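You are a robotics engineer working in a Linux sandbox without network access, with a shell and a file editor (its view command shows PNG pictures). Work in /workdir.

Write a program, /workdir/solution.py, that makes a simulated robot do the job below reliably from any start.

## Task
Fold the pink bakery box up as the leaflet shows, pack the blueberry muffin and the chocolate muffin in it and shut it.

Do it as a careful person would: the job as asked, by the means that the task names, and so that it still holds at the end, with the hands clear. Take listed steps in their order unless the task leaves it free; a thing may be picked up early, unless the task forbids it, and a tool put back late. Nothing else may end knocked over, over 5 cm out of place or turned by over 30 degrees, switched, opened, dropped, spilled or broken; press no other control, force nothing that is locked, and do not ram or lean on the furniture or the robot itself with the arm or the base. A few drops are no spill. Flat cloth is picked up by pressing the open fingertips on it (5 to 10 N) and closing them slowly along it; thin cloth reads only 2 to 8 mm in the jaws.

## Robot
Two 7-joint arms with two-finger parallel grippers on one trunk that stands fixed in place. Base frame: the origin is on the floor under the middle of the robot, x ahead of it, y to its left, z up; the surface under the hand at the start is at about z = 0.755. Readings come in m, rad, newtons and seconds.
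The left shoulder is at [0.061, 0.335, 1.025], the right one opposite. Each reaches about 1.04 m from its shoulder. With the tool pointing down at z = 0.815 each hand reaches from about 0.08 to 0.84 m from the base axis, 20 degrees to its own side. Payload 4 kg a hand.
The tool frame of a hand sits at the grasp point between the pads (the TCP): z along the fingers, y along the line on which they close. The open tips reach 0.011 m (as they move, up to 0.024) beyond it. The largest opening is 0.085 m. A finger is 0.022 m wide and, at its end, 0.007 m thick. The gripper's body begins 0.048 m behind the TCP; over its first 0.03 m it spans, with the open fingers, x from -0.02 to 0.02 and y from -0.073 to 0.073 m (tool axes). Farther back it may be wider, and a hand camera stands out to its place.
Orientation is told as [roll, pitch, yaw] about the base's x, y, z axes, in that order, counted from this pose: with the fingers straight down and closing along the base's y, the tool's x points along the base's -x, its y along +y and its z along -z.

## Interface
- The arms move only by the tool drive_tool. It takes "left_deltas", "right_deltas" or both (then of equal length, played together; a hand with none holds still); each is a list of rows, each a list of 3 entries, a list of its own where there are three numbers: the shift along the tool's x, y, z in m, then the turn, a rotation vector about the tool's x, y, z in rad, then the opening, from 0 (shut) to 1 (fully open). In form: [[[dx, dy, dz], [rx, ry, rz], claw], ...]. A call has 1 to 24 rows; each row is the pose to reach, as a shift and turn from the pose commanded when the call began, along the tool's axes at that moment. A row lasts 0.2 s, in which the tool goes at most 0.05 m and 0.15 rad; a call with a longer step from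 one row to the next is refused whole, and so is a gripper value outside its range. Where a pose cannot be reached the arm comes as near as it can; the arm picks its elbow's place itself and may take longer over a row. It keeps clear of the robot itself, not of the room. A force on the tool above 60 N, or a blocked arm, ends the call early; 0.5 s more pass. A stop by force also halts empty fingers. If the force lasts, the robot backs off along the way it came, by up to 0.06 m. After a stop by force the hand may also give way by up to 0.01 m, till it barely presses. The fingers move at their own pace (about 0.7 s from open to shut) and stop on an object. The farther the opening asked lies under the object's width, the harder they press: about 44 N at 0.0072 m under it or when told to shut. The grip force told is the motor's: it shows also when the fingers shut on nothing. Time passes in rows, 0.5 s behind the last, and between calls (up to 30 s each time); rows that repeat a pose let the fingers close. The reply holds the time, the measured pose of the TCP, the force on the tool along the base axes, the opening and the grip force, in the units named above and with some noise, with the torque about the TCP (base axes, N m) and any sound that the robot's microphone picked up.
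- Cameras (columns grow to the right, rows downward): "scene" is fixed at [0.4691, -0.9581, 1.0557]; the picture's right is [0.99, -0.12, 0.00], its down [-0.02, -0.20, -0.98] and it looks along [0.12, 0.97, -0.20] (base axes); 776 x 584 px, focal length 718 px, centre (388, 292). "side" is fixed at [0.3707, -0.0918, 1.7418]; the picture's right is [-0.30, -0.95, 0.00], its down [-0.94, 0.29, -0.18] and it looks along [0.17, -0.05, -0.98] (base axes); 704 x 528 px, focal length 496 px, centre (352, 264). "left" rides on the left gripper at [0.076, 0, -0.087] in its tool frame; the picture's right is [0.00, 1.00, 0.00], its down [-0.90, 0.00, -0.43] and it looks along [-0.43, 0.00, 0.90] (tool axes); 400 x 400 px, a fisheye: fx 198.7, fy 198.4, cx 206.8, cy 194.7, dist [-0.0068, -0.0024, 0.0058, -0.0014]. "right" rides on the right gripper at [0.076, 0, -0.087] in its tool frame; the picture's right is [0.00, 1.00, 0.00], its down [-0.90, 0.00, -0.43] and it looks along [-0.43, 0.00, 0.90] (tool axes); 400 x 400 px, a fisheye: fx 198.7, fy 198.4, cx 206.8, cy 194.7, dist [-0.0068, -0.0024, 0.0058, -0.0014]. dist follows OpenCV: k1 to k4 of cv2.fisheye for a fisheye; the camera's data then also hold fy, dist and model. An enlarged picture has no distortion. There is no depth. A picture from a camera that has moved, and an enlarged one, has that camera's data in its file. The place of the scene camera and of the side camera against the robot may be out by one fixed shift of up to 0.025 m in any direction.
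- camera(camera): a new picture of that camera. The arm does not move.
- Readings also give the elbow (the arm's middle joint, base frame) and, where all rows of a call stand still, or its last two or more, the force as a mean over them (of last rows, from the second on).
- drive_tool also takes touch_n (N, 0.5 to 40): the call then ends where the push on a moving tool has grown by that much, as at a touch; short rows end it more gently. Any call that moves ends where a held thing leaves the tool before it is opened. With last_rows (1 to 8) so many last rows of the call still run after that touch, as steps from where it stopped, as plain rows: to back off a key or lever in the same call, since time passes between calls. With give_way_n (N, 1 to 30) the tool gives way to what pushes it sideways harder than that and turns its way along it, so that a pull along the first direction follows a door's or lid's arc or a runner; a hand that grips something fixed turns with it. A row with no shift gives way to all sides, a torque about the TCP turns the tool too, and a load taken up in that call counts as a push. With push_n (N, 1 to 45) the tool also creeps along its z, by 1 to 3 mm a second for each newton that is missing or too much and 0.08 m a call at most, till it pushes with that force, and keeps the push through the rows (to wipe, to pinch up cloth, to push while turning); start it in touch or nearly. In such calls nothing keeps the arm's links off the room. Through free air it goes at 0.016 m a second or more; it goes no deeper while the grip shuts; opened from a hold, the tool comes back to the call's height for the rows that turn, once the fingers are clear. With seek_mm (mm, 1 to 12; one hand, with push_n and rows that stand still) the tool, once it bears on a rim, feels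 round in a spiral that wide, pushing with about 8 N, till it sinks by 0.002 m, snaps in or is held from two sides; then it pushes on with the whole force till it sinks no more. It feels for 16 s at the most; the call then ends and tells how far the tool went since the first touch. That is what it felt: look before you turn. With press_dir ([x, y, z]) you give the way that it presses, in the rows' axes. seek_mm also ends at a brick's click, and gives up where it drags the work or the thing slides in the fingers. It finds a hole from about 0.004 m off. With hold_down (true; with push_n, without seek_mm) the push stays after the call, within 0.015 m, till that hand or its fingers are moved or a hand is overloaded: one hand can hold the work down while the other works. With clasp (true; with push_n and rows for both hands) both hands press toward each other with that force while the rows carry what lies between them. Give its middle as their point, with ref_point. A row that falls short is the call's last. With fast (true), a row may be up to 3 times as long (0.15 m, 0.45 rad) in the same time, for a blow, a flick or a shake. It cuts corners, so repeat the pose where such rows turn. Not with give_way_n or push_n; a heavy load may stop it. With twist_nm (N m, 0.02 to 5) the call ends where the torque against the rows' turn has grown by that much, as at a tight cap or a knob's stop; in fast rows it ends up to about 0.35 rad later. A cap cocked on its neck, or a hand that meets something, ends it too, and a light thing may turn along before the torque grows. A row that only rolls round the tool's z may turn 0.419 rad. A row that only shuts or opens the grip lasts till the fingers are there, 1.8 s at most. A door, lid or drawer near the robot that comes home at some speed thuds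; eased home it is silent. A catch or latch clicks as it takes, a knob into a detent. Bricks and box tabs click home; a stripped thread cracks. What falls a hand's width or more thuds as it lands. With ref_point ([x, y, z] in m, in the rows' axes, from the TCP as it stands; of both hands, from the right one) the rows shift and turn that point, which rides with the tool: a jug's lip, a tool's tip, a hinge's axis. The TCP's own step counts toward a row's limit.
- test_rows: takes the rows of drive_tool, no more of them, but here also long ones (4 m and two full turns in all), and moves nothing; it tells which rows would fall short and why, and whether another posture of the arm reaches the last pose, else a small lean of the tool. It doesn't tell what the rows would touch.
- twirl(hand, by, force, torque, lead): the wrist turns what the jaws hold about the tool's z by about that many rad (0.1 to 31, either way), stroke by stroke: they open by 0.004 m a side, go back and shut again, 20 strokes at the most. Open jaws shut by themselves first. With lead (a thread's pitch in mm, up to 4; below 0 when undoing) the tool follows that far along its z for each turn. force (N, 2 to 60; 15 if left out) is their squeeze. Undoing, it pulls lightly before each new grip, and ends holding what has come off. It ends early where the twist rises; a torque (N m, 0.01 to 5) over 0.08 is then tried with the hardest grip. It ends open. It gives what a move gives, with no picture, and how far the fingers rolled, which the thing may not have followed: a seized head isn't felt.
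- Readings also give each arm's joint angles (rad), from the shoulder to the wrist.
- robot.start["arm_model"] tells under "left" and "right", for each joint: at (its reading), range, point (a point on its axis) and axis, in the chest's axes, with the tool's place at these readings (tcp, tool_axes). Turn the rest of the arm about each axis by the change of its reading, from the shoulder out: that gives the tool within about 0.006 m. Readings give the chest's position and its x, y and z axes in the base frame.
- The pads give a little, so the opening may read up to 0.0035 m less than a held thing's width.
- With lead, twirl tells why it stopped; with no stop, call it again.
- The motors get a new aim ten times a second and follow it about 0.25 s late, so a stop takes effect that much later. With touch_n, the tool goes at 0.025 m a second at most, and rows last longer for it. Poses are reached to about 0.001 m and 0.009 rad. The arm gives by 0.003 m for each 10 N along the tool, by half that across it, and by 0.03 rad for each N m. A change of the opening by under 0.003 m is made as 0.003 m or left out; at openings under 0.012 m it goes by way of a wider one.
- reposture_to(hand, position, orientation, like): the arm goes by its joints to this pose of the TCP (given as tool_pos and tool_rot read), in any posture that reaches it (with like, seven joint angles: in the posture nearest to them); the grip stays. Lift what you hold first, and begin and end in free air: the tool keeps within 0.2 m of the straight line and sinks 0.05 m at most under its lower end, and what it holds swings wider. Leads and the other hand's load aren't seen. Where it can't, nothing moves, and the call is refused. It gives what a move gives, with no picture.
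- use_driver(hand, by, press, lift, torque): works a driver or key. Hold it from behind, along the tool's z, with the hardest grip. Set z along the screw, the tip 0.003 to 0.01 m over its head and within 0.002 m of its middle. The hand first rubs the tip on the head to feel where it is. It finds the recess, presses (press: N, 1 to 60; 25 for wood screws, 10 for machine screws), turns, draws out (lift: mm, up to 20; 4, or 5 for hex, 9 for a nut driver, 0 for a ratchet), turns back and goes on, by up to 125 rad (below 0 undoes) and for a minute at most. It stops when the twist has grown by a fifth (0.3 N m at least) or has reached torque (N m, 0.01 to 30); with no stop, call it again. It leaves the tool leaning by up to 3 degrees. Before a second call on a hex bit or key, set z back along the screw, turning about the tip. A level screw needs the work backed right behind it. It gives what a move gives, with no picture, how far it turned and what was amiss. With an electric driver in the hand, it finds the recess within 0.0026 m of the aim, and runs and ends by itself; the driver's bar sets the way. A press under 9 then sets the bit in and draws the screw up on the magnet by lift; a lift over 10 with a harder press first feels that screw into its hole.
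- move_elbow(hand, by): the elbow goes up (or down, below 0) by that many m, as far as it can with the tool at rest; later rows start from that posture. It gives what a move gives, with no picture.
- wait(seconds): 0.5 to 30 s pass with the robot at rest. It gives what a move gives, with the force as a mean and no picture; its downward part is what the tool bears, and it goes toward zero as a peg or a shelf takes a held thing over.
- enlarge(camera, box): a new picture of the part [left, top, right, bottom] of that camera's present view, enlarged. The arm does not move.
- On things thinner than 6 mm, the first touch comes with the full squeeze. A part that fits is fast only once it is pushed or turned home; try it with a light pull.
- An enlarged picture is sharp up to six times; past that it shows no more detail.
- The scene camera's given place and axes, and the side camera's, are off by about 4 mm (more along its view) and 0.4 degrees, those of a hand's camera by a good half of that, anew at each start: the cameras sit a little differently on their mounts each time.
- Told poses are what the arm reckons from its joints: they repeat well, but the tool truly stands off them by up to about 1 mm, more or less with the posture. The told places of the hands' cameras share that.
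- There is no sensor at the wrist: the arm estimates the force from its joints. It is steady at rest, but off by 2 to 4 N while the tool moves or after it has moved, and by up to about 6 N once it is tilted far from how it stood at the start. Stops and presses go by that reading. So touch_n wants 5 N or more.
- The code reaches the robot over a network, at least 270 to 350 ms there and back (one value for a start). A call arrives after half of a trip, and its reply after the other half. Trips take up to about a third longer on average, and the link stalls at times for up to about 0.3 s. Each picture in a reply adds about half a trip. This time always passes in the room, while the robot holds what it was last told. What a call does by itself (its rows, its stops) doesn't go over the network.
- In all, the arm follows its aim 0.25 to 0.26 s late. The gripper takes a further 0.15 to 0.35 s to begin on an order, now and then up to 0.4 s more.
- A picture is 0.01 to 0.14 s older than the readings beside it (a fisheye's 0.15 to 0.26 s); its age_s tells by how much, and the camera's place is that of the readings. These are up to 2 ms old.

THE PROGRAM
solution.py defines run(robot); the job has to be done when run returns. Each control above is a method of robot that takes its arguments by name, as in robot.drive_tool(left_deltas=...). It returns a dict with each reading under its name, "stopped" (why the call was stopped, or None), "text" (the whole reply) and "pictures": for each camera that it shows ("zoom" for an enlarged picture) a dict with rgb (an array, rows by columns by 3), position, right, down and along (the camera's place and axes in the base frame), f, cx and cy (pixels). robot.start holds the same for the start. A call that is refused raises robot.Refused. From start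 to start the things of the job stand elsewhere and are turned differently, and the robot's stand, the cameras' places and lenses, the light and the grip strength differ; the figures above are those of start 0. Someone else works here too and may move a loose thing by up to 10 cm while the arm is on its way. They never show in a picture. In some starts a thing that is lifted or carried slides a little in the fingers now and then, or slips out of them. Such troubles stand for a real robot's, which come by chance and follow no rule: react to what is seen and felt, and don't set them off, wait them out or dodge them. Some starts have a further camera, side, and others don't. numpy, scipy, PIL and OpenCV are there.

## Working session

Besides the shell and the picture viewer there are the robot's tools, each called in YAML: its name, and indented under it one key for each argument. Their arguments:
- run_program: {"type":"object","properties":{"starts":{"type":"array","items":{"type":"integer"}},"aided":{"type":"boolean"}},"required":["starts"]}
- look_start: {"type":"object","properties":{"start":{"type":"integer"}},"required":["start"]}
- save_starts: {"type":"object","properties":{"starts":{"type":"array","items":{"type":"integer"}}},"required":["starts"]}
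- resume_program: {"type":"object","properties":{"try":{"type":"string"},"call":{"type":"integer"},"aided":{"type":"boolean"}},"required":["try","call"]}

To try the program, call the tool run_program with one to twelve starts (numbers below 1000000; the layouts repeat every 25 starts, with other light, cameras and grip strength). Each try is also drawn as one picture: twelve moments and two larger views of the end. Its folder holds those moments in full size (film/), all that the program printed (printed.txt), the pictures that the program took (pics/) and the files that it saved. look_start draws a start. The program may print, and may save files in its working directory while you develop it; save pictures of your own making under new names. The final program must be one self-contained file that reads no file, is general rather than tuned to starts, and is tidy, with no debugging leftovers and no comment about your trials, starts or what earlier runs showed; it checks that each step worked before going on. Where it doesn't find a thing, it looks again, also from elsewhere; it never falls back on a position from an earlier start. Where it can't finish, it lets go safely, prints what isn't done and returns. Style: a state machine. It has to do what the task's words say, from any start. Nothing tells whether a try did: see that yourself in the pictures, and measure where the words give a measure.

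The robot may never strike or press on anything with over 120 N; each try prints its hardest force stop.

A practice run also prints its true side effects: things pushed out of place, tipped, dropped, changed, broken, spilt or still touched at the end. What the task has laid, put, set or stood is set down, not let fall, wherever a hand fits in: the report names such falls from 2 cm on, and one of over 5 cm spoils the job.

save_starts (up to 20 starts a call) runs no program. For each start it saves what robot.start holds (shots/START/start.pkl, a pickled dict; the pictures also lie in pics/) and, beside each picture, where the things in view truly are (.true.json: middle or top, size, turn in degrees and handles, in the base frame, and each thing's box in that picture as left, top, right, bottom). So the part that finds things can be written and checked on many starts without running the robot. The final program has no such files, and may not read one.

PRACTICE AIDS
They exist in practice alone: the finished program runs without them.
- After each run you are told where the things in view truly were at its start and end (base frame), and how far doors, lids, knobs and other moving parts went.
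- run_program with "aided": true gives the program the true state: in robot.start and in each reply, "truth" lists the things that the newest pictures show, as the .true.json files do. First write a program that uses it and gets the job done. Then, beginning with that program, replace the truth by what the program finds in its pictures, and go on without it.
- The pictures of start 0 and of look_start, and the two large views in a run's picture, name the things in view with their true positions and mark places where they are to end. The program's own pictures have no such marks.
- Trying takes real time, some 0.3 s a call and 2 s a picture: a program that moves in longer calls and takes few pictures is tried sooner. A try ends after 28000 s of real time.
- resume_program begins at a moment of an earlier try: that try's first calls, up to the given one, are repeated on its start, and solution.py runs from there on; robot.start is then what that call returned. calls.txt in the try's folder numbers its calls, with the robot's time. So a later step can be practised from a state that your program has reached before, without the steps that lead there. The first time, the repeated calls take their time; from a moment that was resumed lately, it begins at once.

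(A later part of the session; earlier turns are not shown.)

```bash
cd /workdir && cat mk.sh && wc -l src/*.py dev/aided.py && cat src/a_core.py
```

```text
#!/bin/bash
cd /workdir; cat "$@" > solution.py; python3 -m py_compile solution.py
  246 src/a_core.py
  324 src/b_eyes.py
  402 src/c_moves.py
  168 src/d_job.py
   82 dev/aided.py
 1222 total
"""Folds the pink bakery box, packs the two muffins in it and shuts it.

Lengths are in mm and angles in degrees. The box's own axes are u (to its right), v (to its back) and
w (up), from the middle of its floor. A hand's poses are written for the right hand and mirrored for the
left one, so u always grows toward that hand's own side.
"""
import re
from collections import Counter, namedtuple

import cv2
import numpy as np
from scipy.spatial.transform import Rotation

TABLE = 755.0
LEFT, RIGHT = -1, 1
NAME = {LEFT: 'left', RIGHT: 'right'}
BOARD_TOP, CAP = 12, 26                     # heights of the board and of a muffin's widest part
OPEN = 85.3
U, V, W = np.eye(3)
Pose = namedtuple('Pose', 'p R gap step', defaults=[45.0])


class Trouble(Exception):
    """A step did not go as planned."""


# ---------------------------------------------------------------- geometry

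def sin(a):
    return np.sin(np.radians(a))


def cos(a):
    return np.cos(np.radians(a))


def rot(axis, degrees):
    return Rotation.from_rotvec(np.radians(degrees) * np.asarray(axis, float)).as_matrix()


def turn(A, B):
    return Rotation.from_matrix(A.T @ B).as_rotvec()


def backward(a):
    """The direction that rises from the table toward the back by this angle."""
    return np.array([0, cos(a), sin(a)])


def outward(a):
    """The direction that rises from the table toward the side by this angle."""
    return np.array([cos(a), 0, sin(a)])


def arc(u, v, radius, first, last, count):
    return [(u + radius * cos(a), v + radius * sin(a)) for a in np.linspace(first, last, count)]


HALF = 0.8                                  # half the card's thickness
DEPTH, WIDTH, WALL, LID = 43.5, 75.8, 61.9, 84.6
Panel = namedtuple('Panel', 'parent crease axis outline')


def blank():
    """The flat blank: each panel's parent, a point and the direction of its crease, and its outline."""
    def whole(half):
        return half + [(-u, v) for u, v in half[::-1]]
    ear = [(73.5, 45.7), (108.5, 45.7), (112.7, 50), (112.7, 88), (88, 103.2), (73.5, 104.2)]
    wing = [(67.6, 107.5), (76, 108.7), (85, 111.7), (94, 116.7), (103, 123.7), (112, 132.7),
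            (121.5, 143.5), (121.5, 166.5), (67.6, 185.5)]
    panels = {
        'floor': Panel(None, (0, DEPTH), -U, whole([(WIDTH, -DEPTH), (WIDTH, DEPTH)])),
        'front': Panel('floor', (0, -DEPTH), -U, whole(arc(0, -105, 10.5, 75, 0, 4) + [(73.5, -105), (73.5, -DEPTH)])),
        'back': Panel('floor', (0, DEPTH), U, whole([(73.5, DEPTH), (73.5, 105.4)])),
        'lid': Panel('back', (0, 105.4), U, whole([(67.6, 105.4), (67.6, 190)])),
        'tuck': Panel('lid', (0, 190), U, whole([(63.5, 190)] + arc(43.5, 226, 20, 0, 90, 5)))}
    for side, name in NAME.items():
        for part, parent, outline in (
                (' front ear', 'front', [(u, -v) for u, v in ear[::-1]]),
                (' back ear', 'back', ear),
                (' wing', 'lid', wing),
                (' outer', 'floor', [(WIDTH, -44.5), (137.7, -44.5), (137.7, 44.5), (WIDTH, 44.5)]),
                (' top', name + ' outer', [(137.7, -41.5), (142.6, -41.3), (142.6, 41.3), (137.7, 41.5)]),
                (' inner', name + ' top', [(142.6, -41.3), (203.2, -38.4), (203.2, 38.4), (142.6, 41.3)])):
            panels[name + part] = Panel(parent, (side * outline[0][0], 0), -side * V,
                                        [(side * u, v) for u, v in outline[::side]])
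    return panels


PANELS = blank()


class Box:
    """Where the box stands and how far each crease is folded; the floor's and the back's count from the table."""

    def __init__(self, x, y, yaw, folds=None):
        self.x, self.y, self.yaw = x, y, yaw
        self.c, self.R = np.array([x, y, TABLE]), rot(W, yaw)
        self.folds = {**dict.fromkeys(PANELS, 0.0), **(folds or {})}

    def folded(self, folds):
        return Box(self.x, self.y, self.yaw, {**self.folds, **folds})

    def rolled(self, hand):
        outer, top, inner = (self.folds[NAME[hand] + part] for part in (' outer', ' top', ' inner'))
        return outer > 80 and top + inner > 165

    def point(self, uvw):
        return self.c + np.asarray(uvw, float) @ self.R.T

    def local(self, xyz):
        return (xyz - self.c) @ self.R

    def pose(self, hand, tip, R, gap=0, step=45.0):
        """The hand's pose with its fingertips at tip; step is the most that it goes in one row."""
        mirror = np.diag([hand, 1, 1])
        R = self.R @ mirror @ R @ np.diag([1, hand, 1])
        return Pose(self.point(mirror @ tip) - tip_length(gap) * R[:, 2], R, gap, step)

    def frames(self):
        """For each panel the turn and shift that take its points from the flat blank into the room."""
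        frames = {None: (self.R, self.c + HALF * W)}
        for name, panel in PANELS.items():
            R, shift = frames[panel.parent]
            angle = self.folds[name] + (self.folds['floor'] if name == 'back' else 0)
            fold, crease = rot(panel.axis, angle), np.array([*panel.crease, 0])
            frames[name] = R @ fold, shift + R @ (crease - fold @ crease)
        return frames


def tip_length(gap):
    """How far the fingertips reach beyond the grasp point at this opening."""
    return np.sqrt(57.5 ** 2 - (gap / 2 - 5.7) ** 2) - 33.6


def attitude(out=0, front=0, camera=180):
    """A hand that leans out to its side and to the front; its camera is outside at 0 and in front at 270."""
    return rot(U, front) @ rot(V, out) @ rot(W, camera) @ np.diag([1.0, -1, -1])


FINGER = np.array([(side * x, y, z) for x, y, z in ((11, 0, 0), (11, 7, 0), (7.5, 13.5, -6)) for side in (-1, 1)])


def clear_of(point, normal, R, sides=(-1, 1)):
    """Where the fingertip is when these fingers just bear on the panel through point."""
    corners = np.vstack([FINGER * (1, side, 1) for side in sides]) @ R.T
    return point + normal * (HALF - (corners @ normal).min())


# ---------------------------------------------------------------- the arms

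def blend(A, B, share, hand):
    """An attitude between A and B, rolling the way round that the wrist allows."""
    def split(R):
        axis = np.cross(-W, R[:, 2])
        size = np.linalg.norm(axis)
        tilt = axis * np.degrees(np.arctan2(size, -R[2, 2])) / max(size, 1e-9)
        x = rot(-tilt, 1) @ R[:, 0]
        low = 180 - 35 * hand
        return np.r_[tilt, (np.degrees(np.arctan2(x[1], x[0])) + low) % 360 - low]
    mix = split(A) + share * (split(B) - split(A))
    return rot(mix[:3], 1) @ attitude(camera=mix[3])


class Arms:
    """Drives both hands through lists of poses and keeps the newest readings."""

    def __init__(self, robot):
        self.robot, self.reply, self.clicks = robot, robot.start, 0
        self.aim = {hand: self.measured(hand) for hand in NAME}

    def read(self, hand, what):
        return np.array(self.reply[NAME[hand] + '_' + what])

    def measured(self, hand):
        R = Rotation.from_euler('xyz', self.read(hand, 'tool_rot')).as_matrix() @ attitude()
        return Pose(1000 * self.read(hand, 'tool_pos'), R, min(OPEN, 1000 * float(self.read(hand, 'width'))))

    def call(self, name, **arguments):
        try:
            reply = getattr(self.robot, name)(**arguments)
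        except self.robot.Refused as refusal:
            raise Trouble(str(refusal))
        self.reply = {**self.reply, **reply}
        self.clicks += bool(re.search('heard:.*click', reply['text']))
        return reply

    def reposture(self, hand, pose, joints):
        angles = Rotation.from_matrix(pose.R @ attitude().T).as_euler('xyz')
        stopped = self.call('reposture_to', hand=NAME[hand], position=(pose.p / 1000).tolist(),
                            orientation=angles.tolist(), like=joints)['stopped']
        self.aim[hand] = self.measured(hand) if stopped else pose._replace(gap=self.aim[hand].gap)

    def rows(self, ways):
        """Cuts the ways into rows, so that both hands reach their n-th poses together."""
        rows = {hand: [] for hand in ways}
        here = {hand: self.aim[hand] for hand in ways}
        for i in range(max(map(len, ways.values()))):
            goal = {hand: way[min(i, len(way) - 1)] for hand, way in ways.items()}
            count = 1
            for hand, b in goal.items():
                a = here[hand]
                turns = [blend(a.R, b.R, f, hand) for f in np.linspace(0, 1, 9)]
                angle = 8 * max(np.linalg.norm(turn(P, Q)) for P, Q in zip(turns, turns[1:]))
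                count = max(count, np.linalg.norm(b.p - a.p) / b.step, angle / 0.14, abs(b.gap - a.gap) / 25)
            count = int(np.ceil(count))
            for hand, b in goal.items():
                a = here[hand]
                rows[hand] += [Pose(a.p + f * (b.p - a.p), blend(a.R, b.R, f, hand), a.gap + f * (b.gap - a.gap))
                               for f in np.arange(1, count + 1) / count]
            here = goal
        return rows

    def go(self, ways, check=None, **options):
        """Plays the ways; a hand that is stopped or falls short raises Trouble. A lost hold calls check and goes on."""
        rows = self.rows({hand: way if isinstance(way, list) else [way] for hand, way in ways.items()})
        while any(rows.values()):
            deltas = {}
            for hand, way in rows.items():
                a = self.aim[hand]
                deltas[NAME[hand] + '_deltas'] = [
                    [(a.R.T @ (b.p - a.p) / 1000).tolist(), turn(a.R, b.R).tolist(), float(np.clip(b.gap / OPEN, 0, 1))]
                    for b in way[:24]]
            reply = self.call('drive_tool', **deltas, **options)
            row = re.search(r'stopped in row (\d+)', reply['text'])
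            done = int(row.group(1)) if row else 24
            reached = {hand: way[:done][-1] for hand, way in rows.items()}
            for hand, pose in reached.items():
                here = self.measured(hand)
                short = NAME[hand] + ' hand out of reach' in reply['text'] and np.linalg.norm(here.p - pose.p) > 2
                self.aim[hand] = here._replace(gap=pose.gap) if reply['stopped'] or short else pose
            if reply['stopped'] and 'left the tool' not in reply['stopped']:
                raise Trouble(reply['stopped'])
            if reply['stopped']:
                if check:
                    check()
                rows = self.rows({hand: way[done - 1:] if done < len(way) else way[-1:] for hand, way in rows.items()})
            elif any(np.linalg.norm(self.aim[hand].p - pose.p) > 12 for hand, pose in reached.items()):
                raise Trouble('a hand fell short')
            else:
                rows = {hand: way[24:] for hand, way in rows.items()}

    def grip(self, hand, gap):
        """Moves only the fingers, waits for them and tells the opening that they reach."""
        self.go({hand: [self.aim[hand]._replace(gap=gap)] * 4})
        return self.measured(hand).gap
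```

```bash
cd /workdir && cat src/b_eyes.py
```

```text
# ---------------------------------------------------------------- the pictures

def sample(image, pixels):
    flat = np.ascontiguousarray(pixels.reshape(-1, pixels.shape[-2], 2), np.float32)
    return cv2.remap(image, flat, None, cv2.INTER_LINEAR).reshape(pixels.shape[:-1] + image.shape[2:])


def unit(vectors):
    return vectors / (np.linalg.norm(vectors, axis=-1, keepdims=True) + 1e-9)


def table_grid(xs, ys, height=0):
    return np.stack(np.broadcast_arrays(xs[:, None], ys[None, :], TABLE + height), -1)


class View:
    """One picture of a hand's camera. Its colour has three channels: light, pinkness and warmth."""

    def __init__(self, picture, hand, pose):
        self.hand, self.origin = hand, 1000 * np.array(picture['position'])
        self.axes = np.array([picture[axis] for axis in ('right', 'down', 'along')])
        self.focal, self.centre = np.array([picture['f'], picture['fy']]), np.array([picture['cx'], picture['cy']])
        self.lens, self.mount = np.r_[picture['dist'][::-1], 1], np.zeros(6)
        logs = np.log(cv2.GaussianBlur(picture['rgb'].astype(np.float32), (0, 0), 0.7) + 12)
        self.colour = logs @ np.float32([[0.3, 1, 1], [0.5, -2.5, 0], [0.2, 1.5, -1]])
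        weighed = self.colour * np.float32([1, 1.5, 0.7])
        self.slopes = [cv2.Sobel(weighed, cv2.CV_32F, *order, scale=1 / 8) for order in ((1, 0), (0, 1))]
        free = np.zeros(logs.shape[:2], np.uint8)
        cv2.circle(free, (len(free) // 2,) * 2, 205, 1, -1)
        half, tip = pose.gap / 2, tip_length(pose.gap)
        for side in (-1, 1):
            for outline in (((half - 2, tip + 2), (half + 16, tip + 2), (half + 36, tip - 48), (half - 2, tip - 44)),
                            ((half - 2, tip - 40), (half + 36, tip - 44), (75, -80), (0, -80), (0, -44))):
                corners = np.array([(x * (13 if z > tip - 20 else 20), side * y, z) for y, z in outline for x in (-1, 1)])
                cv2.fillConvexPoly(free, cv2.convexHull(np.int32(self.project(pose.p + corners @ pose.R.T))), 0)
        self.free = cv2.erode(free, np.ones((5, 5)), borderValue=0).astype(np.float32)

    def eye(self):
        return self.origin + self.mount[:3] @ self.axes

    def project(self, points):
        rays = (points - self.eye()) @ self.axes.T
        rays = rays + np.cross(rays, np.radians(self.mount[3:]))
        radius = np.hypot(rays[..., 0], rays[..., 1]) + 1e-9
        angle = np.arctan2(radius, rays[..., 2])
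        scale = angle * np.polyval(self.lens, np.minimum(angle, 1.3) ** 2) / radius
        return self.centre + self.focal * rays[..., :2] * scale[..., None]

    def at(self, points):
        """The colour at these points of the room, and whether each is in free view."""
        pixels = self.project(points)
        return sample(self.colour, pixels), sample(self.free, pixels) > 0.99

    def contrast(self, pixels, normals):
        """How sharply the colour changes across these pixels."""
        across = sum(sample(slope, pixels) * normals[..., i:i + 1] for i, slope in enumerate(self.slopes))
        return np.linalg.norm(across, axis=-1)


def best_peak(steps, profile, merit, reach):
    """For each profile the place of its likeliest peak near 0, and that peak's merit."""
    before, after = np.roll(profile, 1, 1), np.roll(profile, -1, 1)
    merit = merit * (profile >= before) * (profile > after) * (np.abs(steps) <= reach + 0.5)
    pick = np.arange(len(profile)), np.argmax(merit * np.exp(-0.5 * (steps / reach) ** 2), 1)
    shift = 0.25 * (after - before)[pick] / ((2 * profile - before - after)[pick] + 1e-6)
    return steps[pick[1]] + np.clip(shift, -0.3, 0.3), merit[pick]


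def rim_points():
    """Points along all edges of the flat blank, their outward normals, their panels and whether they lie on a crease."""
    found = []
    for index, (name, panel) in enumerate(PANELS.items()):
        outline = np.array(panel.outline, float)
        for a, b in zip(outline, np.roll(outline, -1, 0)):
            count, normal = max(1, round(np.linalg.norm(b - a) / 5)), unit(np.array([b[1] - a[1], a[0] - b[0]]))
            for point in a + (b - a) * (np.arange(count)[:, None] + 0.5) / count:
                beyond = [other for other, each in PANELS.items() if other != name
                          and cv2.pointPolygonTest(np.float32(each.outline), tuple(point + 0.4 * normal), False) > 0]
                if panel.parent not in beyond:
                    found.append((*point, 0, *normal, 0, index, list(PANELS).index(beyond[0]) if beyond else 0))
    found = np.array(found)
    return found[:, :3], found[:, 3:6], found[:, 6].astype(int), found[:, 7].astype(int)


def panel_map():
    """Which panel lies at each half millimetre of the flat blank, counted from 1."""
    image = np.zeros((1024, 1024), np.uint8)
    for index, panel in enumerate(PANELS.values()):
        cv2.fillPoly(image, [np.int32(np.round(2 * np.array(panel.outline) + 512))], index + 1)
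    return image


RIM, RIM_NORMAL, RIM_PANEL, RIM_CHILD = rim_points()
PANEL_MAP = panel_map()


def stacked_frames(box):
    frames = box.frames()
    return tuple(np.array([frames[name][i] for name in PANELS]) for i in (0, 1))


def card_ahead(frames, eye, points):
    """For each point, how far along the ray from the eye the first card lies (inf where there is none)."""
    R, shift = frames
    start, rays = np.einsum('pi,pij->pj', eye - shift, R), unit(points - eye) @ R
    distance = -start[:, 2:] / np.where(np.abs(rays[..., 2]) < 1e-6, 1e-6, rays[..., 2])
    cell = np.clip(2 * (start[:, None, :2] + distance[..., None] * rays[..., :2]) + 512.5, 0, 1023).astype(int)
    hit = (PANEL_MAP[cell[..., 1], cell[..., 0]] == np.arange(1, len(R) + 1)[:, None]) & (distance > 0)
    return np.where(hit, distance, np.inf).min(0)


class Edges:
    """The edges of a box that a view should show."""

    def __init__(self, box, view):
        self.view = view
        frames, eye = stacked_frames(box), view.eye()
        R, shift = frames[0][RIM_PANEL], frames[1][RIM_PANEL]
        points = np.einsum('nij,nj->ni', R, RIM) + shift
        rays, along = unit(points - eye), np.einsum('nij,nj->ni', R, np.cross(W, RIM_NORMAL))
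        facing = -np.sum(rays * R[..., 2], 1)
        aside = np.cross(rays, along) * np.sign(facing)[:, None]
        distance, bend = np.linalg.norm(points - eye, axis=1), np.abs(list(box.folds.values()))[RIM_CHILD]
        pixels = view.project(points)
        shown = ((RIM_CHILD == 0) | (bend > 40)) & (sample(view.free, pixels) > 0.99)
        shown &= (card_ahead(frames, eye, points) > distance - 3) & (np.linalg.norm(aside, axis=1) > 0.25)
        shown &= (pixels > 3).all(1) & (pixels < len(view.free) - 4).all(1)
        self.index = np.flatnonzero(shown)
        points, aside, distance, self.pixels = points[shown], unit(aside[shown]), distance[shown], pixels[shown]
        self.flat = RIM[shown] + HALF * np.outer(np.sign(facing[shown]), W)
        tangent = view.project(points + along[shown]) - self.pixels
        self.normals = unit(tangent[:, ::-1] * (1, -1))
        self.normals *= np.sign(np.sum(self.normals * (view.project(points + aside) - self.pixels), 1))[:, None]
        sides = [np.isfinite(card_ahead(frames, eye, points + aside * distance[:, None] * way)) for way in (-0.012, 0.012)]
        self.outline = sides[0].astype(int) - sides[1]
        behind = card_ahead(frames, eye, points + aside * distance[:, None] * 0.012)
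        self.seam = (RIM_CHILD[shown] == 0) & (np.abs(behind - distance) < 5)
        self.cut = ((RIM_CHILD == 0) & (np.einsum('ni,nij,nj->n', rays, R, RIM_NORMAL) < -0.4))[shown] & ~self.seam
        self.thickness = np.sum((self.place(frames) - self.pixels) * self.normals, 1)

    def place(self, frames):
        R, shift = (each[RIM_PANEL[self.index]] for each in frames)
        return self.view.project(np.einsum('nij,nj->ni', R, self.flat) + shift)

    def measure(self, frames, reach):
        """How far along its normal each edge is seen from where it should be, and how clearly.

        An edge of the outline is pinker on its inner side, and a cut edge that faces the camera is a white line.
        """
        view, steps = self.view, np.arange(-reach - 3, reach + 3.1, 0.5)
        line = self.place(frames)[:, None] + steps[:, None] * self.normals[:, None]
        free, colour, contrast = sample(view.free, line), sample(view.colour, line), view.contrast(line, self.normals[:, None])
        before, after = np.roll(colour, 4, 1), np.roll(colour, -4, 1)
        outline = self.outline[:, None]
        favour = np.where(outline, np.clip(outline * (before - after)[..., 1] / 0.1, 0, 1), 0.5 * ~self.seam[:, None])
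        error, clear = best_peak(steps, contrast, np.tanh(contrast / 0.12) * favour * free, reach)
        whiter = np.maximum(colour - np.maximum(before, after), 0)[..., 0]
        middle, white = best_peak(steps, colour[..., 0], np.tanh(whiter / 0.2) * free, reach)
        use = self.cut & (white > 0.5)
        return np.where(use, middle + self.thickness, error), np.where(use, white, clear)


def refine(boxes, views, loose=(), reaches=(6, 4, 3, 2, 2), mounts=None):
    """Moves each box until its edges lie on those of its views; loose creases may turn, and so may camera mounts."""
    size = 3 + len(loose)
    first = np.concatenate([[box.x, box.y, box.yaw] + [box.folds[name] for name in loose] for box in boxes]
                           + [np.zeros(6) for _ in mounts or ()])
    spread = np.array(([30, 30, 15] + [8] * len(loose)) * len(boxes) + [2.5, 2.5, 3.5, 0.25, 0.25, 0.25] * len(mounts or ()))

    def unpack(values):
        for i, hand in enumerate(mounts or ()):
            mounts[hand][:] = values[size * len(boxes) + 6 * i:][:6]
        return [Box(*part[:3], {**box.folds, **dict(zip(loose, part[3:]))})
                for box, part in zip(boxes, values[:size * len(boxes)].reshape(-1, size))]
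    values = first.copy()
    for reach in reaches:
        edges = [[Edges(box, view) for view in group] for box, group in zip(unpack(values), views)]

        def across(values):
            frames = [stacked_frames(box) for box in unpack(values)]
            return np.concatenate([np.sum(each.place(frame) * each.normals, 1)
                                   for frame, group in zip(frames, edges) for each in group])
        error, clear = np.hstack([each.measure(stacked_frames(box), reach)
                                  for box, group in zip(unpack(values), edges) for each in group])
        here = across(values)
        slope = np.column_stack([(across(values + nudge) - here) / 0.05 for nudge in 0.05 * np.eye(len(values))])
        step = np.zeros(len(values))
        for scale in np.geomspace(reach, max(0.5, reach / 4), 5):
            weight = clear ** 2 / (1 + ((error - slope @ step) / scale) ** 2) ** 2
            step = np.linalg.solve(slope.T * weight @ slope + np.diag(spread ** -2.0),
                                   slope.T * weight @ error + (first - values) / spread ** 2)
        values = values + step
    return unpack(values)


def support(box, views):
    """For each of the box's expected edge points, how clearly the views show it, and whether it is on the outline."""
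    found = []
    for view in views:
        edges = Edges(box, view)
        error, clear = edges.measure(stacked_frames(box), 2)
        found.append(np.array([clear * np.exp(-0.5 * (error / 1.5) ** 2), edges.outline != 0])[:, ~edges.seam])
    return np.hstack(found)


def evidence(box, views):
    clear, outline = support(box, views)
    return np.sum(clear - np.where(outline, 0.3, 0.15))


def agreement(box, views):
    """The share of the box's expected outline that the views show."""
    clear, outline = support(box, views)
    return np.sum(outline * (clear > 0.2)) / max(outline.sum(), 60)


def locked(box):
    """The angles that rolled side walls hold fast."""
    folds = {}
    for hand in filter(box.rolled, NAME):
        folds.update({NAME[hand] + part: 89.4 for part in (' outer', ' top', ' inner', ' front ear', ' back ear')}, front=89.6)
    return folds


def settle(box, views, creases):
    """Fits a box that is roughly in place, and tries each of these creases at all angles."""
    def fit(box, reaches):
        standing = ['back', 'lid', 'tuck', 'front'] if box.folds['back'] > 40 else []
        loose = [name for name in PANELS if name in creases + standing and name not in locked(box)]
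        return refine([box.folded(locked(box))], [views], loose, reaches)[0]
    expected = box.folds
    box = fit(box, (8, 6, 4))
    for name in creases:
        def merit(angle):
            return evidence(box.folded({name: angle}), views) + 3 * np.exp(-0.5 * ((angle - expected[name]) / 8) ** 2)
        box = box.folded({name: max([box.folds[name], *np.arange(-12.0, 112, 3)], key=merit)})
    return fit(box, (4, 3, 2, 2))


def relocate(box, views):
    """Searches the surroundings for a box of this shape."""
    R, shift = stacked_frames(box)
    rows, columns = np.nonzero(PANEL_MAP[::24, ::24])
    panel, flat = PANEL_MAP[24 * rows, 24 * columns] - 1, np.c_[12 * columns - 256, 12 * rows - 256, 0 * rows]
    points = np.einsum('nij,nj->ni', R[panel], flat) + shift[panel] - box.c
    places = box.c + table_grid(*[np.arange(-132, 133, 6.0)] * 2, -TABLE).reshape(-1, 3)
    best = (-np.inf,)
    for yaw in range(-40, 41, 5):
        score = 0
        for view in views:
            colour, free = view.at(places[:, None] + points @ rot(W, yaw).T)
            score = score + np.where(free, np.clip(colour[..., 1], 0, 0.33), 0.2).mean(1)
        best = max(best, (score.max(), *places[score.argmax(), :2], box.yaw + yaw))
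    return Box(*best[1:], box.folds)


def find_blank(views):
    """Searches the whole table for the flat blank."""
    xs, ys = np.arange(100, 1100, 5.0), np.arange(-700, 500, 5.0)
    colours, free = map(np.array, zip(*(view.at(table_grid(xs, ys)) for view in views)))
    pink = np.sum(np.clip(colours[..., 1], -0.1, 0.4) * free, 0) / np.maximum(free.sum(0), 1)
    pink = np.float32(np.where(free.any(0), pink, 0.12))
    best = (-np.inf,)
    for yaw in range(-180, 180, 3):
        offsets = table_grid(np.arange(-54, 55) * 5.0, np.arange(-54, 55) * 5.0) @ rot(W, yaw)
        inside = np.float32(sample(PANEL_MAP, 2 * offsets[..., :2] + 512) > 0)
        shape = inside - cv2.blur(inside, (7, 7))
        _, score, _, (column, row) = cv2.minMaxLoc(cv2.filter2D(pink, -1, shape))
        best = max(best, (score, xs[row], ys[column], yaw))
    return Box(*best[1:])


def find_table_edge(views, box):
    """The table's near edge, as the x where it crosses y = 0 and its slope dx/dy."""
    xs, ys = np.arange(box.x - 330, box.x), np.arange(-500, 200, 10.0)
    grid = table_grid(xs, ys)
    covered = cv2.dilate(sample(PANEL_MAP, 2 * box.local(grid)[..., :2] + 512), np.ones((15, 3))) > 0
    steps = 0
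    for view in views:
        colour, free = view.at(grid)
        red = (0.6 * colour[..., 2] + 0.4 * colour[..., 1]).astype(np.float32)
        wide = cv2.filter2D(red, -1, np.float32([-1] * 14 + [0] + [1] * 14)[:, None] / 14)
        narrow = cv2.filter2D(red, -1, np.float32([-1] * 3 + [0] + [1] * 3)[:, None] / 3)
        usable = cv2.erode(np.uint8(free & ~covered), np.ones((29, 1)), borderValue=0)
        steps = steps + usable * np.sqrt(np.clip(wide, 0, 0.3) * np.clip(narrow, 0, 0.3))
    scores = []
    for slope in np.arange(-0.15, 0.15, 0.004):
        rows = np.arange(len(xs))[:, None] + slope * ys
        sums = sample(np.float32(steps), np.stack(np.broadcast_arrays(np.arange(len(ys)), rows), -1)).mean(1)
        scores.append((sums.max(), xs[sums.argmax()], slope))
    score, x, slope = max(scores)
    return (x, slope) if score > 0.025 else None


def likeness(name, colour):
    """How much each colour is that of this muffin's top."""
    light, pink, warm = np.moveaxis(colour, -1, 0)
    if name.startswith('blueberry'):
        return np.clip((-0.22 - pink) / 0.22, 0, 1) * np.clip((light - 3.9) / 0.5, 0, 1)
    return np.exp(-((pink - 0.08) / 0.25) ** 2 - ((warm - 0.52) / 0.25) ** 2) * np.clip((5.1 - light) / 0.4, 0, 1)


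def find_muffin(view, name, middle, span):
    """Looks for the round top of a muffin within this span of a place, as if it stood on the board."""
    steps = np.arange(-span - 40, span + 41.0)
    grid = table_grid(middle[0] + steps, middle[1] + steps, BOARD_TOP + CAP)
    colour, free = view.at(grid)
    radius = np.hypot(*np.mgrid[-40:41, -40:41])

    def mean(image, part):
        return cv2.filter2D(np.float32(image), -1, np.float32(part / part.sum()))
    alike = likeness(name, cv2.medianBlur(colour, 5)) * free
    inside, around = mean(alike, radius < 24), mean(alike, (radius > 31) & (radius < 38))
    weighed = cv2.GaussianBlur(colour * np.float32([1, 2.5, 2]), (0, 0), 1.2)
    slopes = [cv2.Sobel(weighed, cv2.CV_32F, *order, scale=1 / 8) for order in ((0, 1), (1, 0))]
    rim = 0
    for a in range(0, 180, 6):
        across = np.tanh(np.linalg.norm(slopes[0] * float(cos(a)) + slopes[1] * float(sin(a)), axis=-1) / 0.1) * free
        for side in (-27, 27):
            rim = rim + np.roll(across, (round(side * cos(a)), round(side * sin(a))), (0, 1)) / 60
    score = cv2.GaussianBlur(np.float32(rim * (inside - 0.5 * around)), (0, 0), 1)[40:-40, 40:-40]
    return score.max(), grid[40:-40, 40:-40].reshape(-1, 3)[score.argmax()]
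```

```bash
cd /workdir && cat src/d_job.py && cat dev/aided.py
```

```text
# ---------------------------------------------------------------- the job

MUFFINS = 'blueberry muffin', 'chocolate muffin'
SURVEY = {LEFT: ((540, 120, 1010), [-0.14, 0.85, -1.28, 1.22, 0.8, 1.6, 2.17]),
          RIGHT: ((540, -300, 1010), [-0.59, 0.8, -1.36, 1.38, 0.78, 1.55, 2.45])}
ENDS = {-1: ' front ear', 1: ' back ear'}
BOARD = 110, 55                             # half the length and width of the board that the muffins stand on


def board_under(muffins):
    """The board, whose u runs along the row of muffins toward the robot's right."""
    a, b = sorted(muffins.values(), key=lambda muffin: -muffin[1])
    return Box(*(a + b)[:2] / 2, np.degrees(np.arctan2(b[1] - a[1], b[0] - a[0])))


def clearance(box, board):
    """How far the flat blank lies from the board; below 0 where the board lies on it."""
    beyond = np.abs(board.local(box.point(RIM))[:, :2]) - BOARD
    return (np.linalg.norm(np.maximum(beyond, 0), axis=1) + np.minimum(beyond.max(1), 0)).min()


class Job:
    """A state machine: after each state it looks, and goes on with the first part of the job that is not done."""

    def __init__(self, robot):
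        self.arms = Arms(robot)
        self.hands, self.eyes = Hands(self.arms), Eyes(self.arms)
        self.goal, self.muffins, self.latched, self.attempts = None, {}, set(), Counter()

    def run(self):
        state = ('survey',)
        while state:
            self.attempts[state] += 1
            if self.attempts[state] > 3:
                break
            name, *arguments = state
            try:
                expected = getattr(self, name)(*arguments)
            except Trouble as trouble:
                print(name + ':', trouble)
                expected = self.hands.retreat()
            self.hands.box = self.eyes.track(self.hands.box, expected or {}, state)
            self.muffins = self.eyes.muffins(self.hands.box)
            state = self.next_state()
        print('not done:' if state else 'done', state)

    def unpacked(self):
        return [name for name in MUFFINS if np.any(np.abs(self.hands.box.local(self.muffins[name])[:2]) > (WIDTH, DEPTH))]

    def next_state(self):
        box = self.hands.box
        folds = box.folds
        rolled = {hand: folds[NAME[hand] + ' outer'] > 80 and folds[NAME[hand] + ' top'] + folds[NAME[hand] + ' inner'] > 165
                  for hand in NAME}
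        if not any(rolled.values()):
            if folds['back'] < 10 and not self.attempts['place',] and clearance(box, board_under(self.muffins)) < 0:
                return 'pull_free',
            if folds['back'] < 10 and (abs(box.x - self.goal.x) > 8 or abs(box.y - self.goal.y) > 20 or abs(box.yaw - self.goal.yaw) > 5):
                return 'place',
            if folds['back'] < 10:
                return 'lift_lid',
            if folds['back'] < 52:
                return 'fold_back',
            if folds['front'] < 65:
                return 'fold_front',
        for hand in (LEFT, RIGHT):
            if not rolled[hand] and any(folds[NAME[hand] + ear] < 75 for ear in ENDS.values()):
                return 'fold_ears', hand
        if not any(rolled.values()) and folds['back'] > 70 and self.attempts['lean_back',] < 2:
            return 'lean_back',
        for hand in (RIGHT, LEFT):
            if not rolled[hand]:
                return 'fold_side', hand
            if hand not in self.latched:
                return 'latch', hand
        waiting = self.unpacked()
        if waiting:
            return 'pack', min(waiting, key=lambda name: np.linalg.norm(box.local(self.muffins[name])))
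        if folds['right wing'] < 85:
            return ('fold_far_flaps',) if folds['tuck'] < 45 or folds['left wing'] < 85 else ('fold_near_wing',)
        if folds['lid'] < 60:
            return 'shut',
        if folds['lid'] < 87 or folds['front'] < 85:
            return 'press_home',

    def survey(self):
        for hand, (place, joints) in SURVEY.items():
            self.arms.reposture(hand, Pose(np.array(place, float), attitude(), OPEN), joints)
        self.hands.box, (edge, slope) = self.eyes.find_blank()
        self.muffins = self.eyes.muffins(self.hands.box)
        y = min(-190, min(muffin[1] for muffin in self.muffins.values()) - 330)
        y = max(y, 300 - np.sqrt(715 ** 2 - (edge + 20) ** 2))
        self.goal = Box(edge + slope * y + 78, y, -90 - np.degrees(slope))
        self.hands.survey()

    def pull_free(self):
        box, board = self.hands.box, board_under(self.muffins)
        away, distance = unit(box.c - board.c)[:2], 20
        while clearance(Box(*box.c[:2] + distance * away, box.yaw), board) < 20:
            distance += 5
        end = max((board.point((u, 0, 0)) for u in (-88, 88)), key=lambda point: np.linalg.norm(point - box.c))
        self.hands.pull_free(Box(*end[:2], board.yaw), distance * away)

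    def place(self):
        self.hands.slide(self.goal)

    def lift_lid(self):
        self.hands.lift_lid()
        return {'floor': 31, 'back': 31}

    def fold_back(self):
        self.hands.fold_back()
        return {'floor': 0, 'back': 81}

    def fold_front(self):
        self.hands.fold_front()
        return {'front': 86, 'left front ear': -11, 'right front ear': -11}

    def fold_ears(self, hand):
        ends = [end for end, ear in ENDS.items() if self.hands.box.folds[NAME[hand] + ear] < 75]
        self.hands.fold_ears(hand, ends)
        return {NAME[hand] + ENDS[end]: 92 for end in ends}

    def fold_side(self, hand):
        return self.listen(self.hands.fold_side, hand)

    def latch(self, hand):
        return self.listen(self.hands.latch, hand)

    def listen(self, move, hand):
        """Plays a move that ends with a side wall's tab clicking home."""
        clicks = self.arms.clicks
        move(hand)
        if self.arms.clicks > clicks:
            self.latched.add(hand)
        return {'front': 90, **{NAME[hand] + part: 90 for part in (' outer', ' top', ' inner', *ENDS.values())}}

    def lean_back(self):
        self.hands.lean_back()
        return {'back': 63}

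    def pack(self, name):
        self.hands.hover(self.muffins[name])
        self.muffins = self.eyes.muffins(self.hands.box, 'hover')
        self.hands.pack(self.muffins[name], 29 if len(self.unpacked()) == 2 else -29)
        return {name: 1}

    def fold_far_flaps(self):
        self.hands.fold_far_flaps()
        return {'back': 86, 'lid': 4, 'tuck': 65, 'left wing': 96}

    def fold_near_wing(self):
        self.hands.fold_near_wing()
        return {'right wing': 96}

    def shut(self):
        self.hands.shut()
        return {'back': 90, 'lid': 91, 'tuck': 88, 'front': 88}

    def press_home(self):
        self.hands.press_home()
        return {'lid': 91, 'front': 88}


def run(robot):
    Job(robot).run()

import pickle, sys, time
np.set_printoptions(precision=1, suppress=True, linewidth=200)
RESUME = None
import builtins
def print(*a):
    builtins.print(*a, file=open('log.txt', 'a'))
    if RESUME or 'done' in str(a[0]): builtins.print(*a)
def short(n):
    return n.replace('pink bakery box ', '').replace('wall top', 'top').replace(' wall', '').replace('lid wing', 'wing').replace('tuck flap', 'tuck')
def ab(n): return ''.join(w[0] for w in n.split()) if ' ' in n else n[:3]
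class Spy:
    def __init__(s, robot):
        s.r = robot; s.start = robot.start; s.n = 0; s.T = {}; s.fresh = {}; s.Refused = robot.Refused; s.note(robot.start)
    def note(s, r):
        for t in r.get('truth') or []: s.T[short(t['name'])] = s.fresh[short(t['name'])] = t
    def __getattr__(s, name):
        def f(**k):
            r = getattr(s.r, name)(**k); s.n += 1; s.note(r)
            if 'left_joint angles' in r and name == 'drive_tool': open('joints.txt', 'a').write(f"{s.n} {r['left_joint angles']} {r['right_joint angles']} {r['left_elbow']} {r['right_elbow']} {r['left_contact_force']} {r['right_contact_force']} W {r['left_width']} {r['left_grasp_force']} {r['right_width']} {r['right_grasp_force']}\n")
            if name == 'reposture_to' and s.n > 3: print('   reposture', s.n, k['hand'], r[k['hand'] + '_joint angles'])
            pass
            ex = [l[:200] for l in r['text'].split('\n') if l and not re.match(r'(left|right)_(tool_|contact|ft_|mean|width|grasp|joint|elbow)|chest|time_s', l) and 'joints allow' not in l]
            if ex and name not in ('camera', 'enlarge') and not (RESUME and 'left the tool' in ex[0]): print('  TXT', s.n, ex)
            return r
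        return f
class Eyes:
    def __init__(s, arms): s.arms = arms; s.spy = arms.robot; s.k = 0
    def shoot(s, tag, box=None, expected=None, hands=NAME, zoom=False):
        s.spy.fresh = {}; d = dict(tag=tag, expected=expected, prior=box and (box.x, box.y, box.yaw, dict(box.folds)), pics={}, zoom={}, poses={})
        for h in hands:
            d['pics'][h] = p = s.arms.call('camera', camera=NAME[h])['pictures'][NAME[h]]; d['poses'][h] = tuple(s.arms.measured(h))
            if box and zoom and box.folds['left outer'] > 45:
                R, sh = stacked_frames(box); px = View(p, h, s.arms.measured(h)).project(np.einsum('nij,nj->ni', R[RIM_PANEL], RIM) + sh[RIM_PANEL])
                c = (px.min(0) + px.max(0)) / 2; r = np.ptp(px, axis=0).max() / 2 + 12
                d['zoom'][h] = s.arms.call('enlarge', camera=NAME[h], box=[int(x) for x in np.clip([*c - r, *c + r], 0, 400)])['pictures']['zoom']
        if len(hands) > 1:
            c = 'side' if 'side' in s.cams else 'scene'; s.arms.call('camera', camera=c)
        d['T'] = dict(s.spy.T); d['fresh'] = list(s.spy.fresh); d['all'] = {h: tuple(s.arms.measured(h)) for h in NAME}
        pickle.dump(d, open('look_%03d.pkl' % s.spy.n, 'wb'))
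    def box(s):
        t = s.spy.T['pink bakery box']
        tilt = t.get('tilt', 0); c = np.array(t['centre']) * 1000 - rot(W, t['yaw']) @ V * DEPTH * (1 - cos(tilt))
        return Box(c[0], c[1], t['yaw'], {'floor': tilt, **{n: t['now'] for n, t in s.spy.T.items() if 'now' in t}})
    def find_blank(s):
        s.cams = list(s.spy.start['pictures']); s.shoot('A'); b = s.box()
        d = pickle.load(open('look_%03d.pkl' % s.spy.n, 'rb'))
        return b, find_table_edge([View(d['pics'][h], h, Pose(*d['poses'][h])) for h in NAME], b)
    def track(s, box, expected, state):
        prior = Box(box.x, box.y, box.yaw, {**box.folds, **{k: v for k, v in expected.items() if k in PANELS}})
        s.shoot(state, prior, expected); b = s.box()
        print(f"[{s.spy.n}] t={s.arms.reply['time_s']:.0f}", *state, np.array([b.x, b.y, b.yaw]), box.local(b.c)[:2], ' '.join(f'{ab(n)}={a:.0f}' for n, a in b.folds.items() if abs(a - box.folds[n]) > 1.5))
        return b
    def muffins(s, box, tag=None):
        if tag: s.shoot(tag, hands=[LEFT])
        m = {n: np.array(s.spy.T[n]['centre']) * 1000 - [0, 0, 20] for n in MUFFINS}
        new = {n: (*np.round(box.local(p) if p[1] < box.y + 100 else p), s.spy.T[n].get('tilt')) for n, p in m.items() if np.linalg.norm(p - getattr(s, 'm', {}).get(n, 0)) > 3}
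        if new: print('   ', {n[:4]: [int(x) for x in v] for n, v in new.items()})
        s.m = m; return m
class DevJob(Job):
    def next_state(s):
        st = Job.next_state(s); b = s.hands.box
        pickle.dump(dict(aim={h: tuple(p) for h, p in s.arms.aim.items()}, box=(b.x, b.y, b.yaw, b.folds), goal=(s.goal.x, s.goal.y, s.goal.yaw), muffins=s.muffins, T=s.arms.robot.T, cams=s.eyes.cams, latched=s.latched), open('ck_%d.pkl' % s.arms.robot.n, 'wb'))
        return st
    def survey(s):
        if not RESUME: return Job.survey(s)
        d = pickle.load(open('/workdir/runs/%s/ck_%d.pkl' % RESUME, 'rb'))
        s.arms.aim = {h: Pose(*p) for h, p in d['aim'].items()}; s.hands.box = Box(*d['box']); s.goal = Box(*d['goal']); s.muffins = d['muffins']
        s.arms.robot.T = d['T']; s.eyes.cams = d['cams']; s.latched = d.get('latched', set()); s.arms.robot.n = RESUME[1]
def run(robot):
    j = DevJob(Spy(robot))
    try: j.run()
    except Trouble as t:
        print('TROUBLE', j.arms.robot.n, t); j.eyes.track(j.hands.box, {}, ('trouble',))
def resumed(robot, ck):
    global RESUME
    RESUME = ck; j = DevJob(Spy(robot)); j.survey()
    def report(tag='', names=None, cam=None):
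        s = j.arms.robot; s.fresh = {}; j.arms.call('camera', camera=cam or ('side' if 'side' in j.eyes.cams else 'scene')); b = j.eyes.box()
        print(f'[{s.n}]', tag, j.hands.box.local(b.c)[:2], b.yaw, ' '.join(f"{ab(n)}={t['now']:.0f}" for n, t in sorted(s.fresh.items()) if 'now' in t and (not names or ab(n) in names.split())),
              'F', *[j.arms.read(h, 'contact_force') for h in NAME], 'gap', *[round(j.arms.measured(h).gap, 1) for h in NAME])
    return j, report
```

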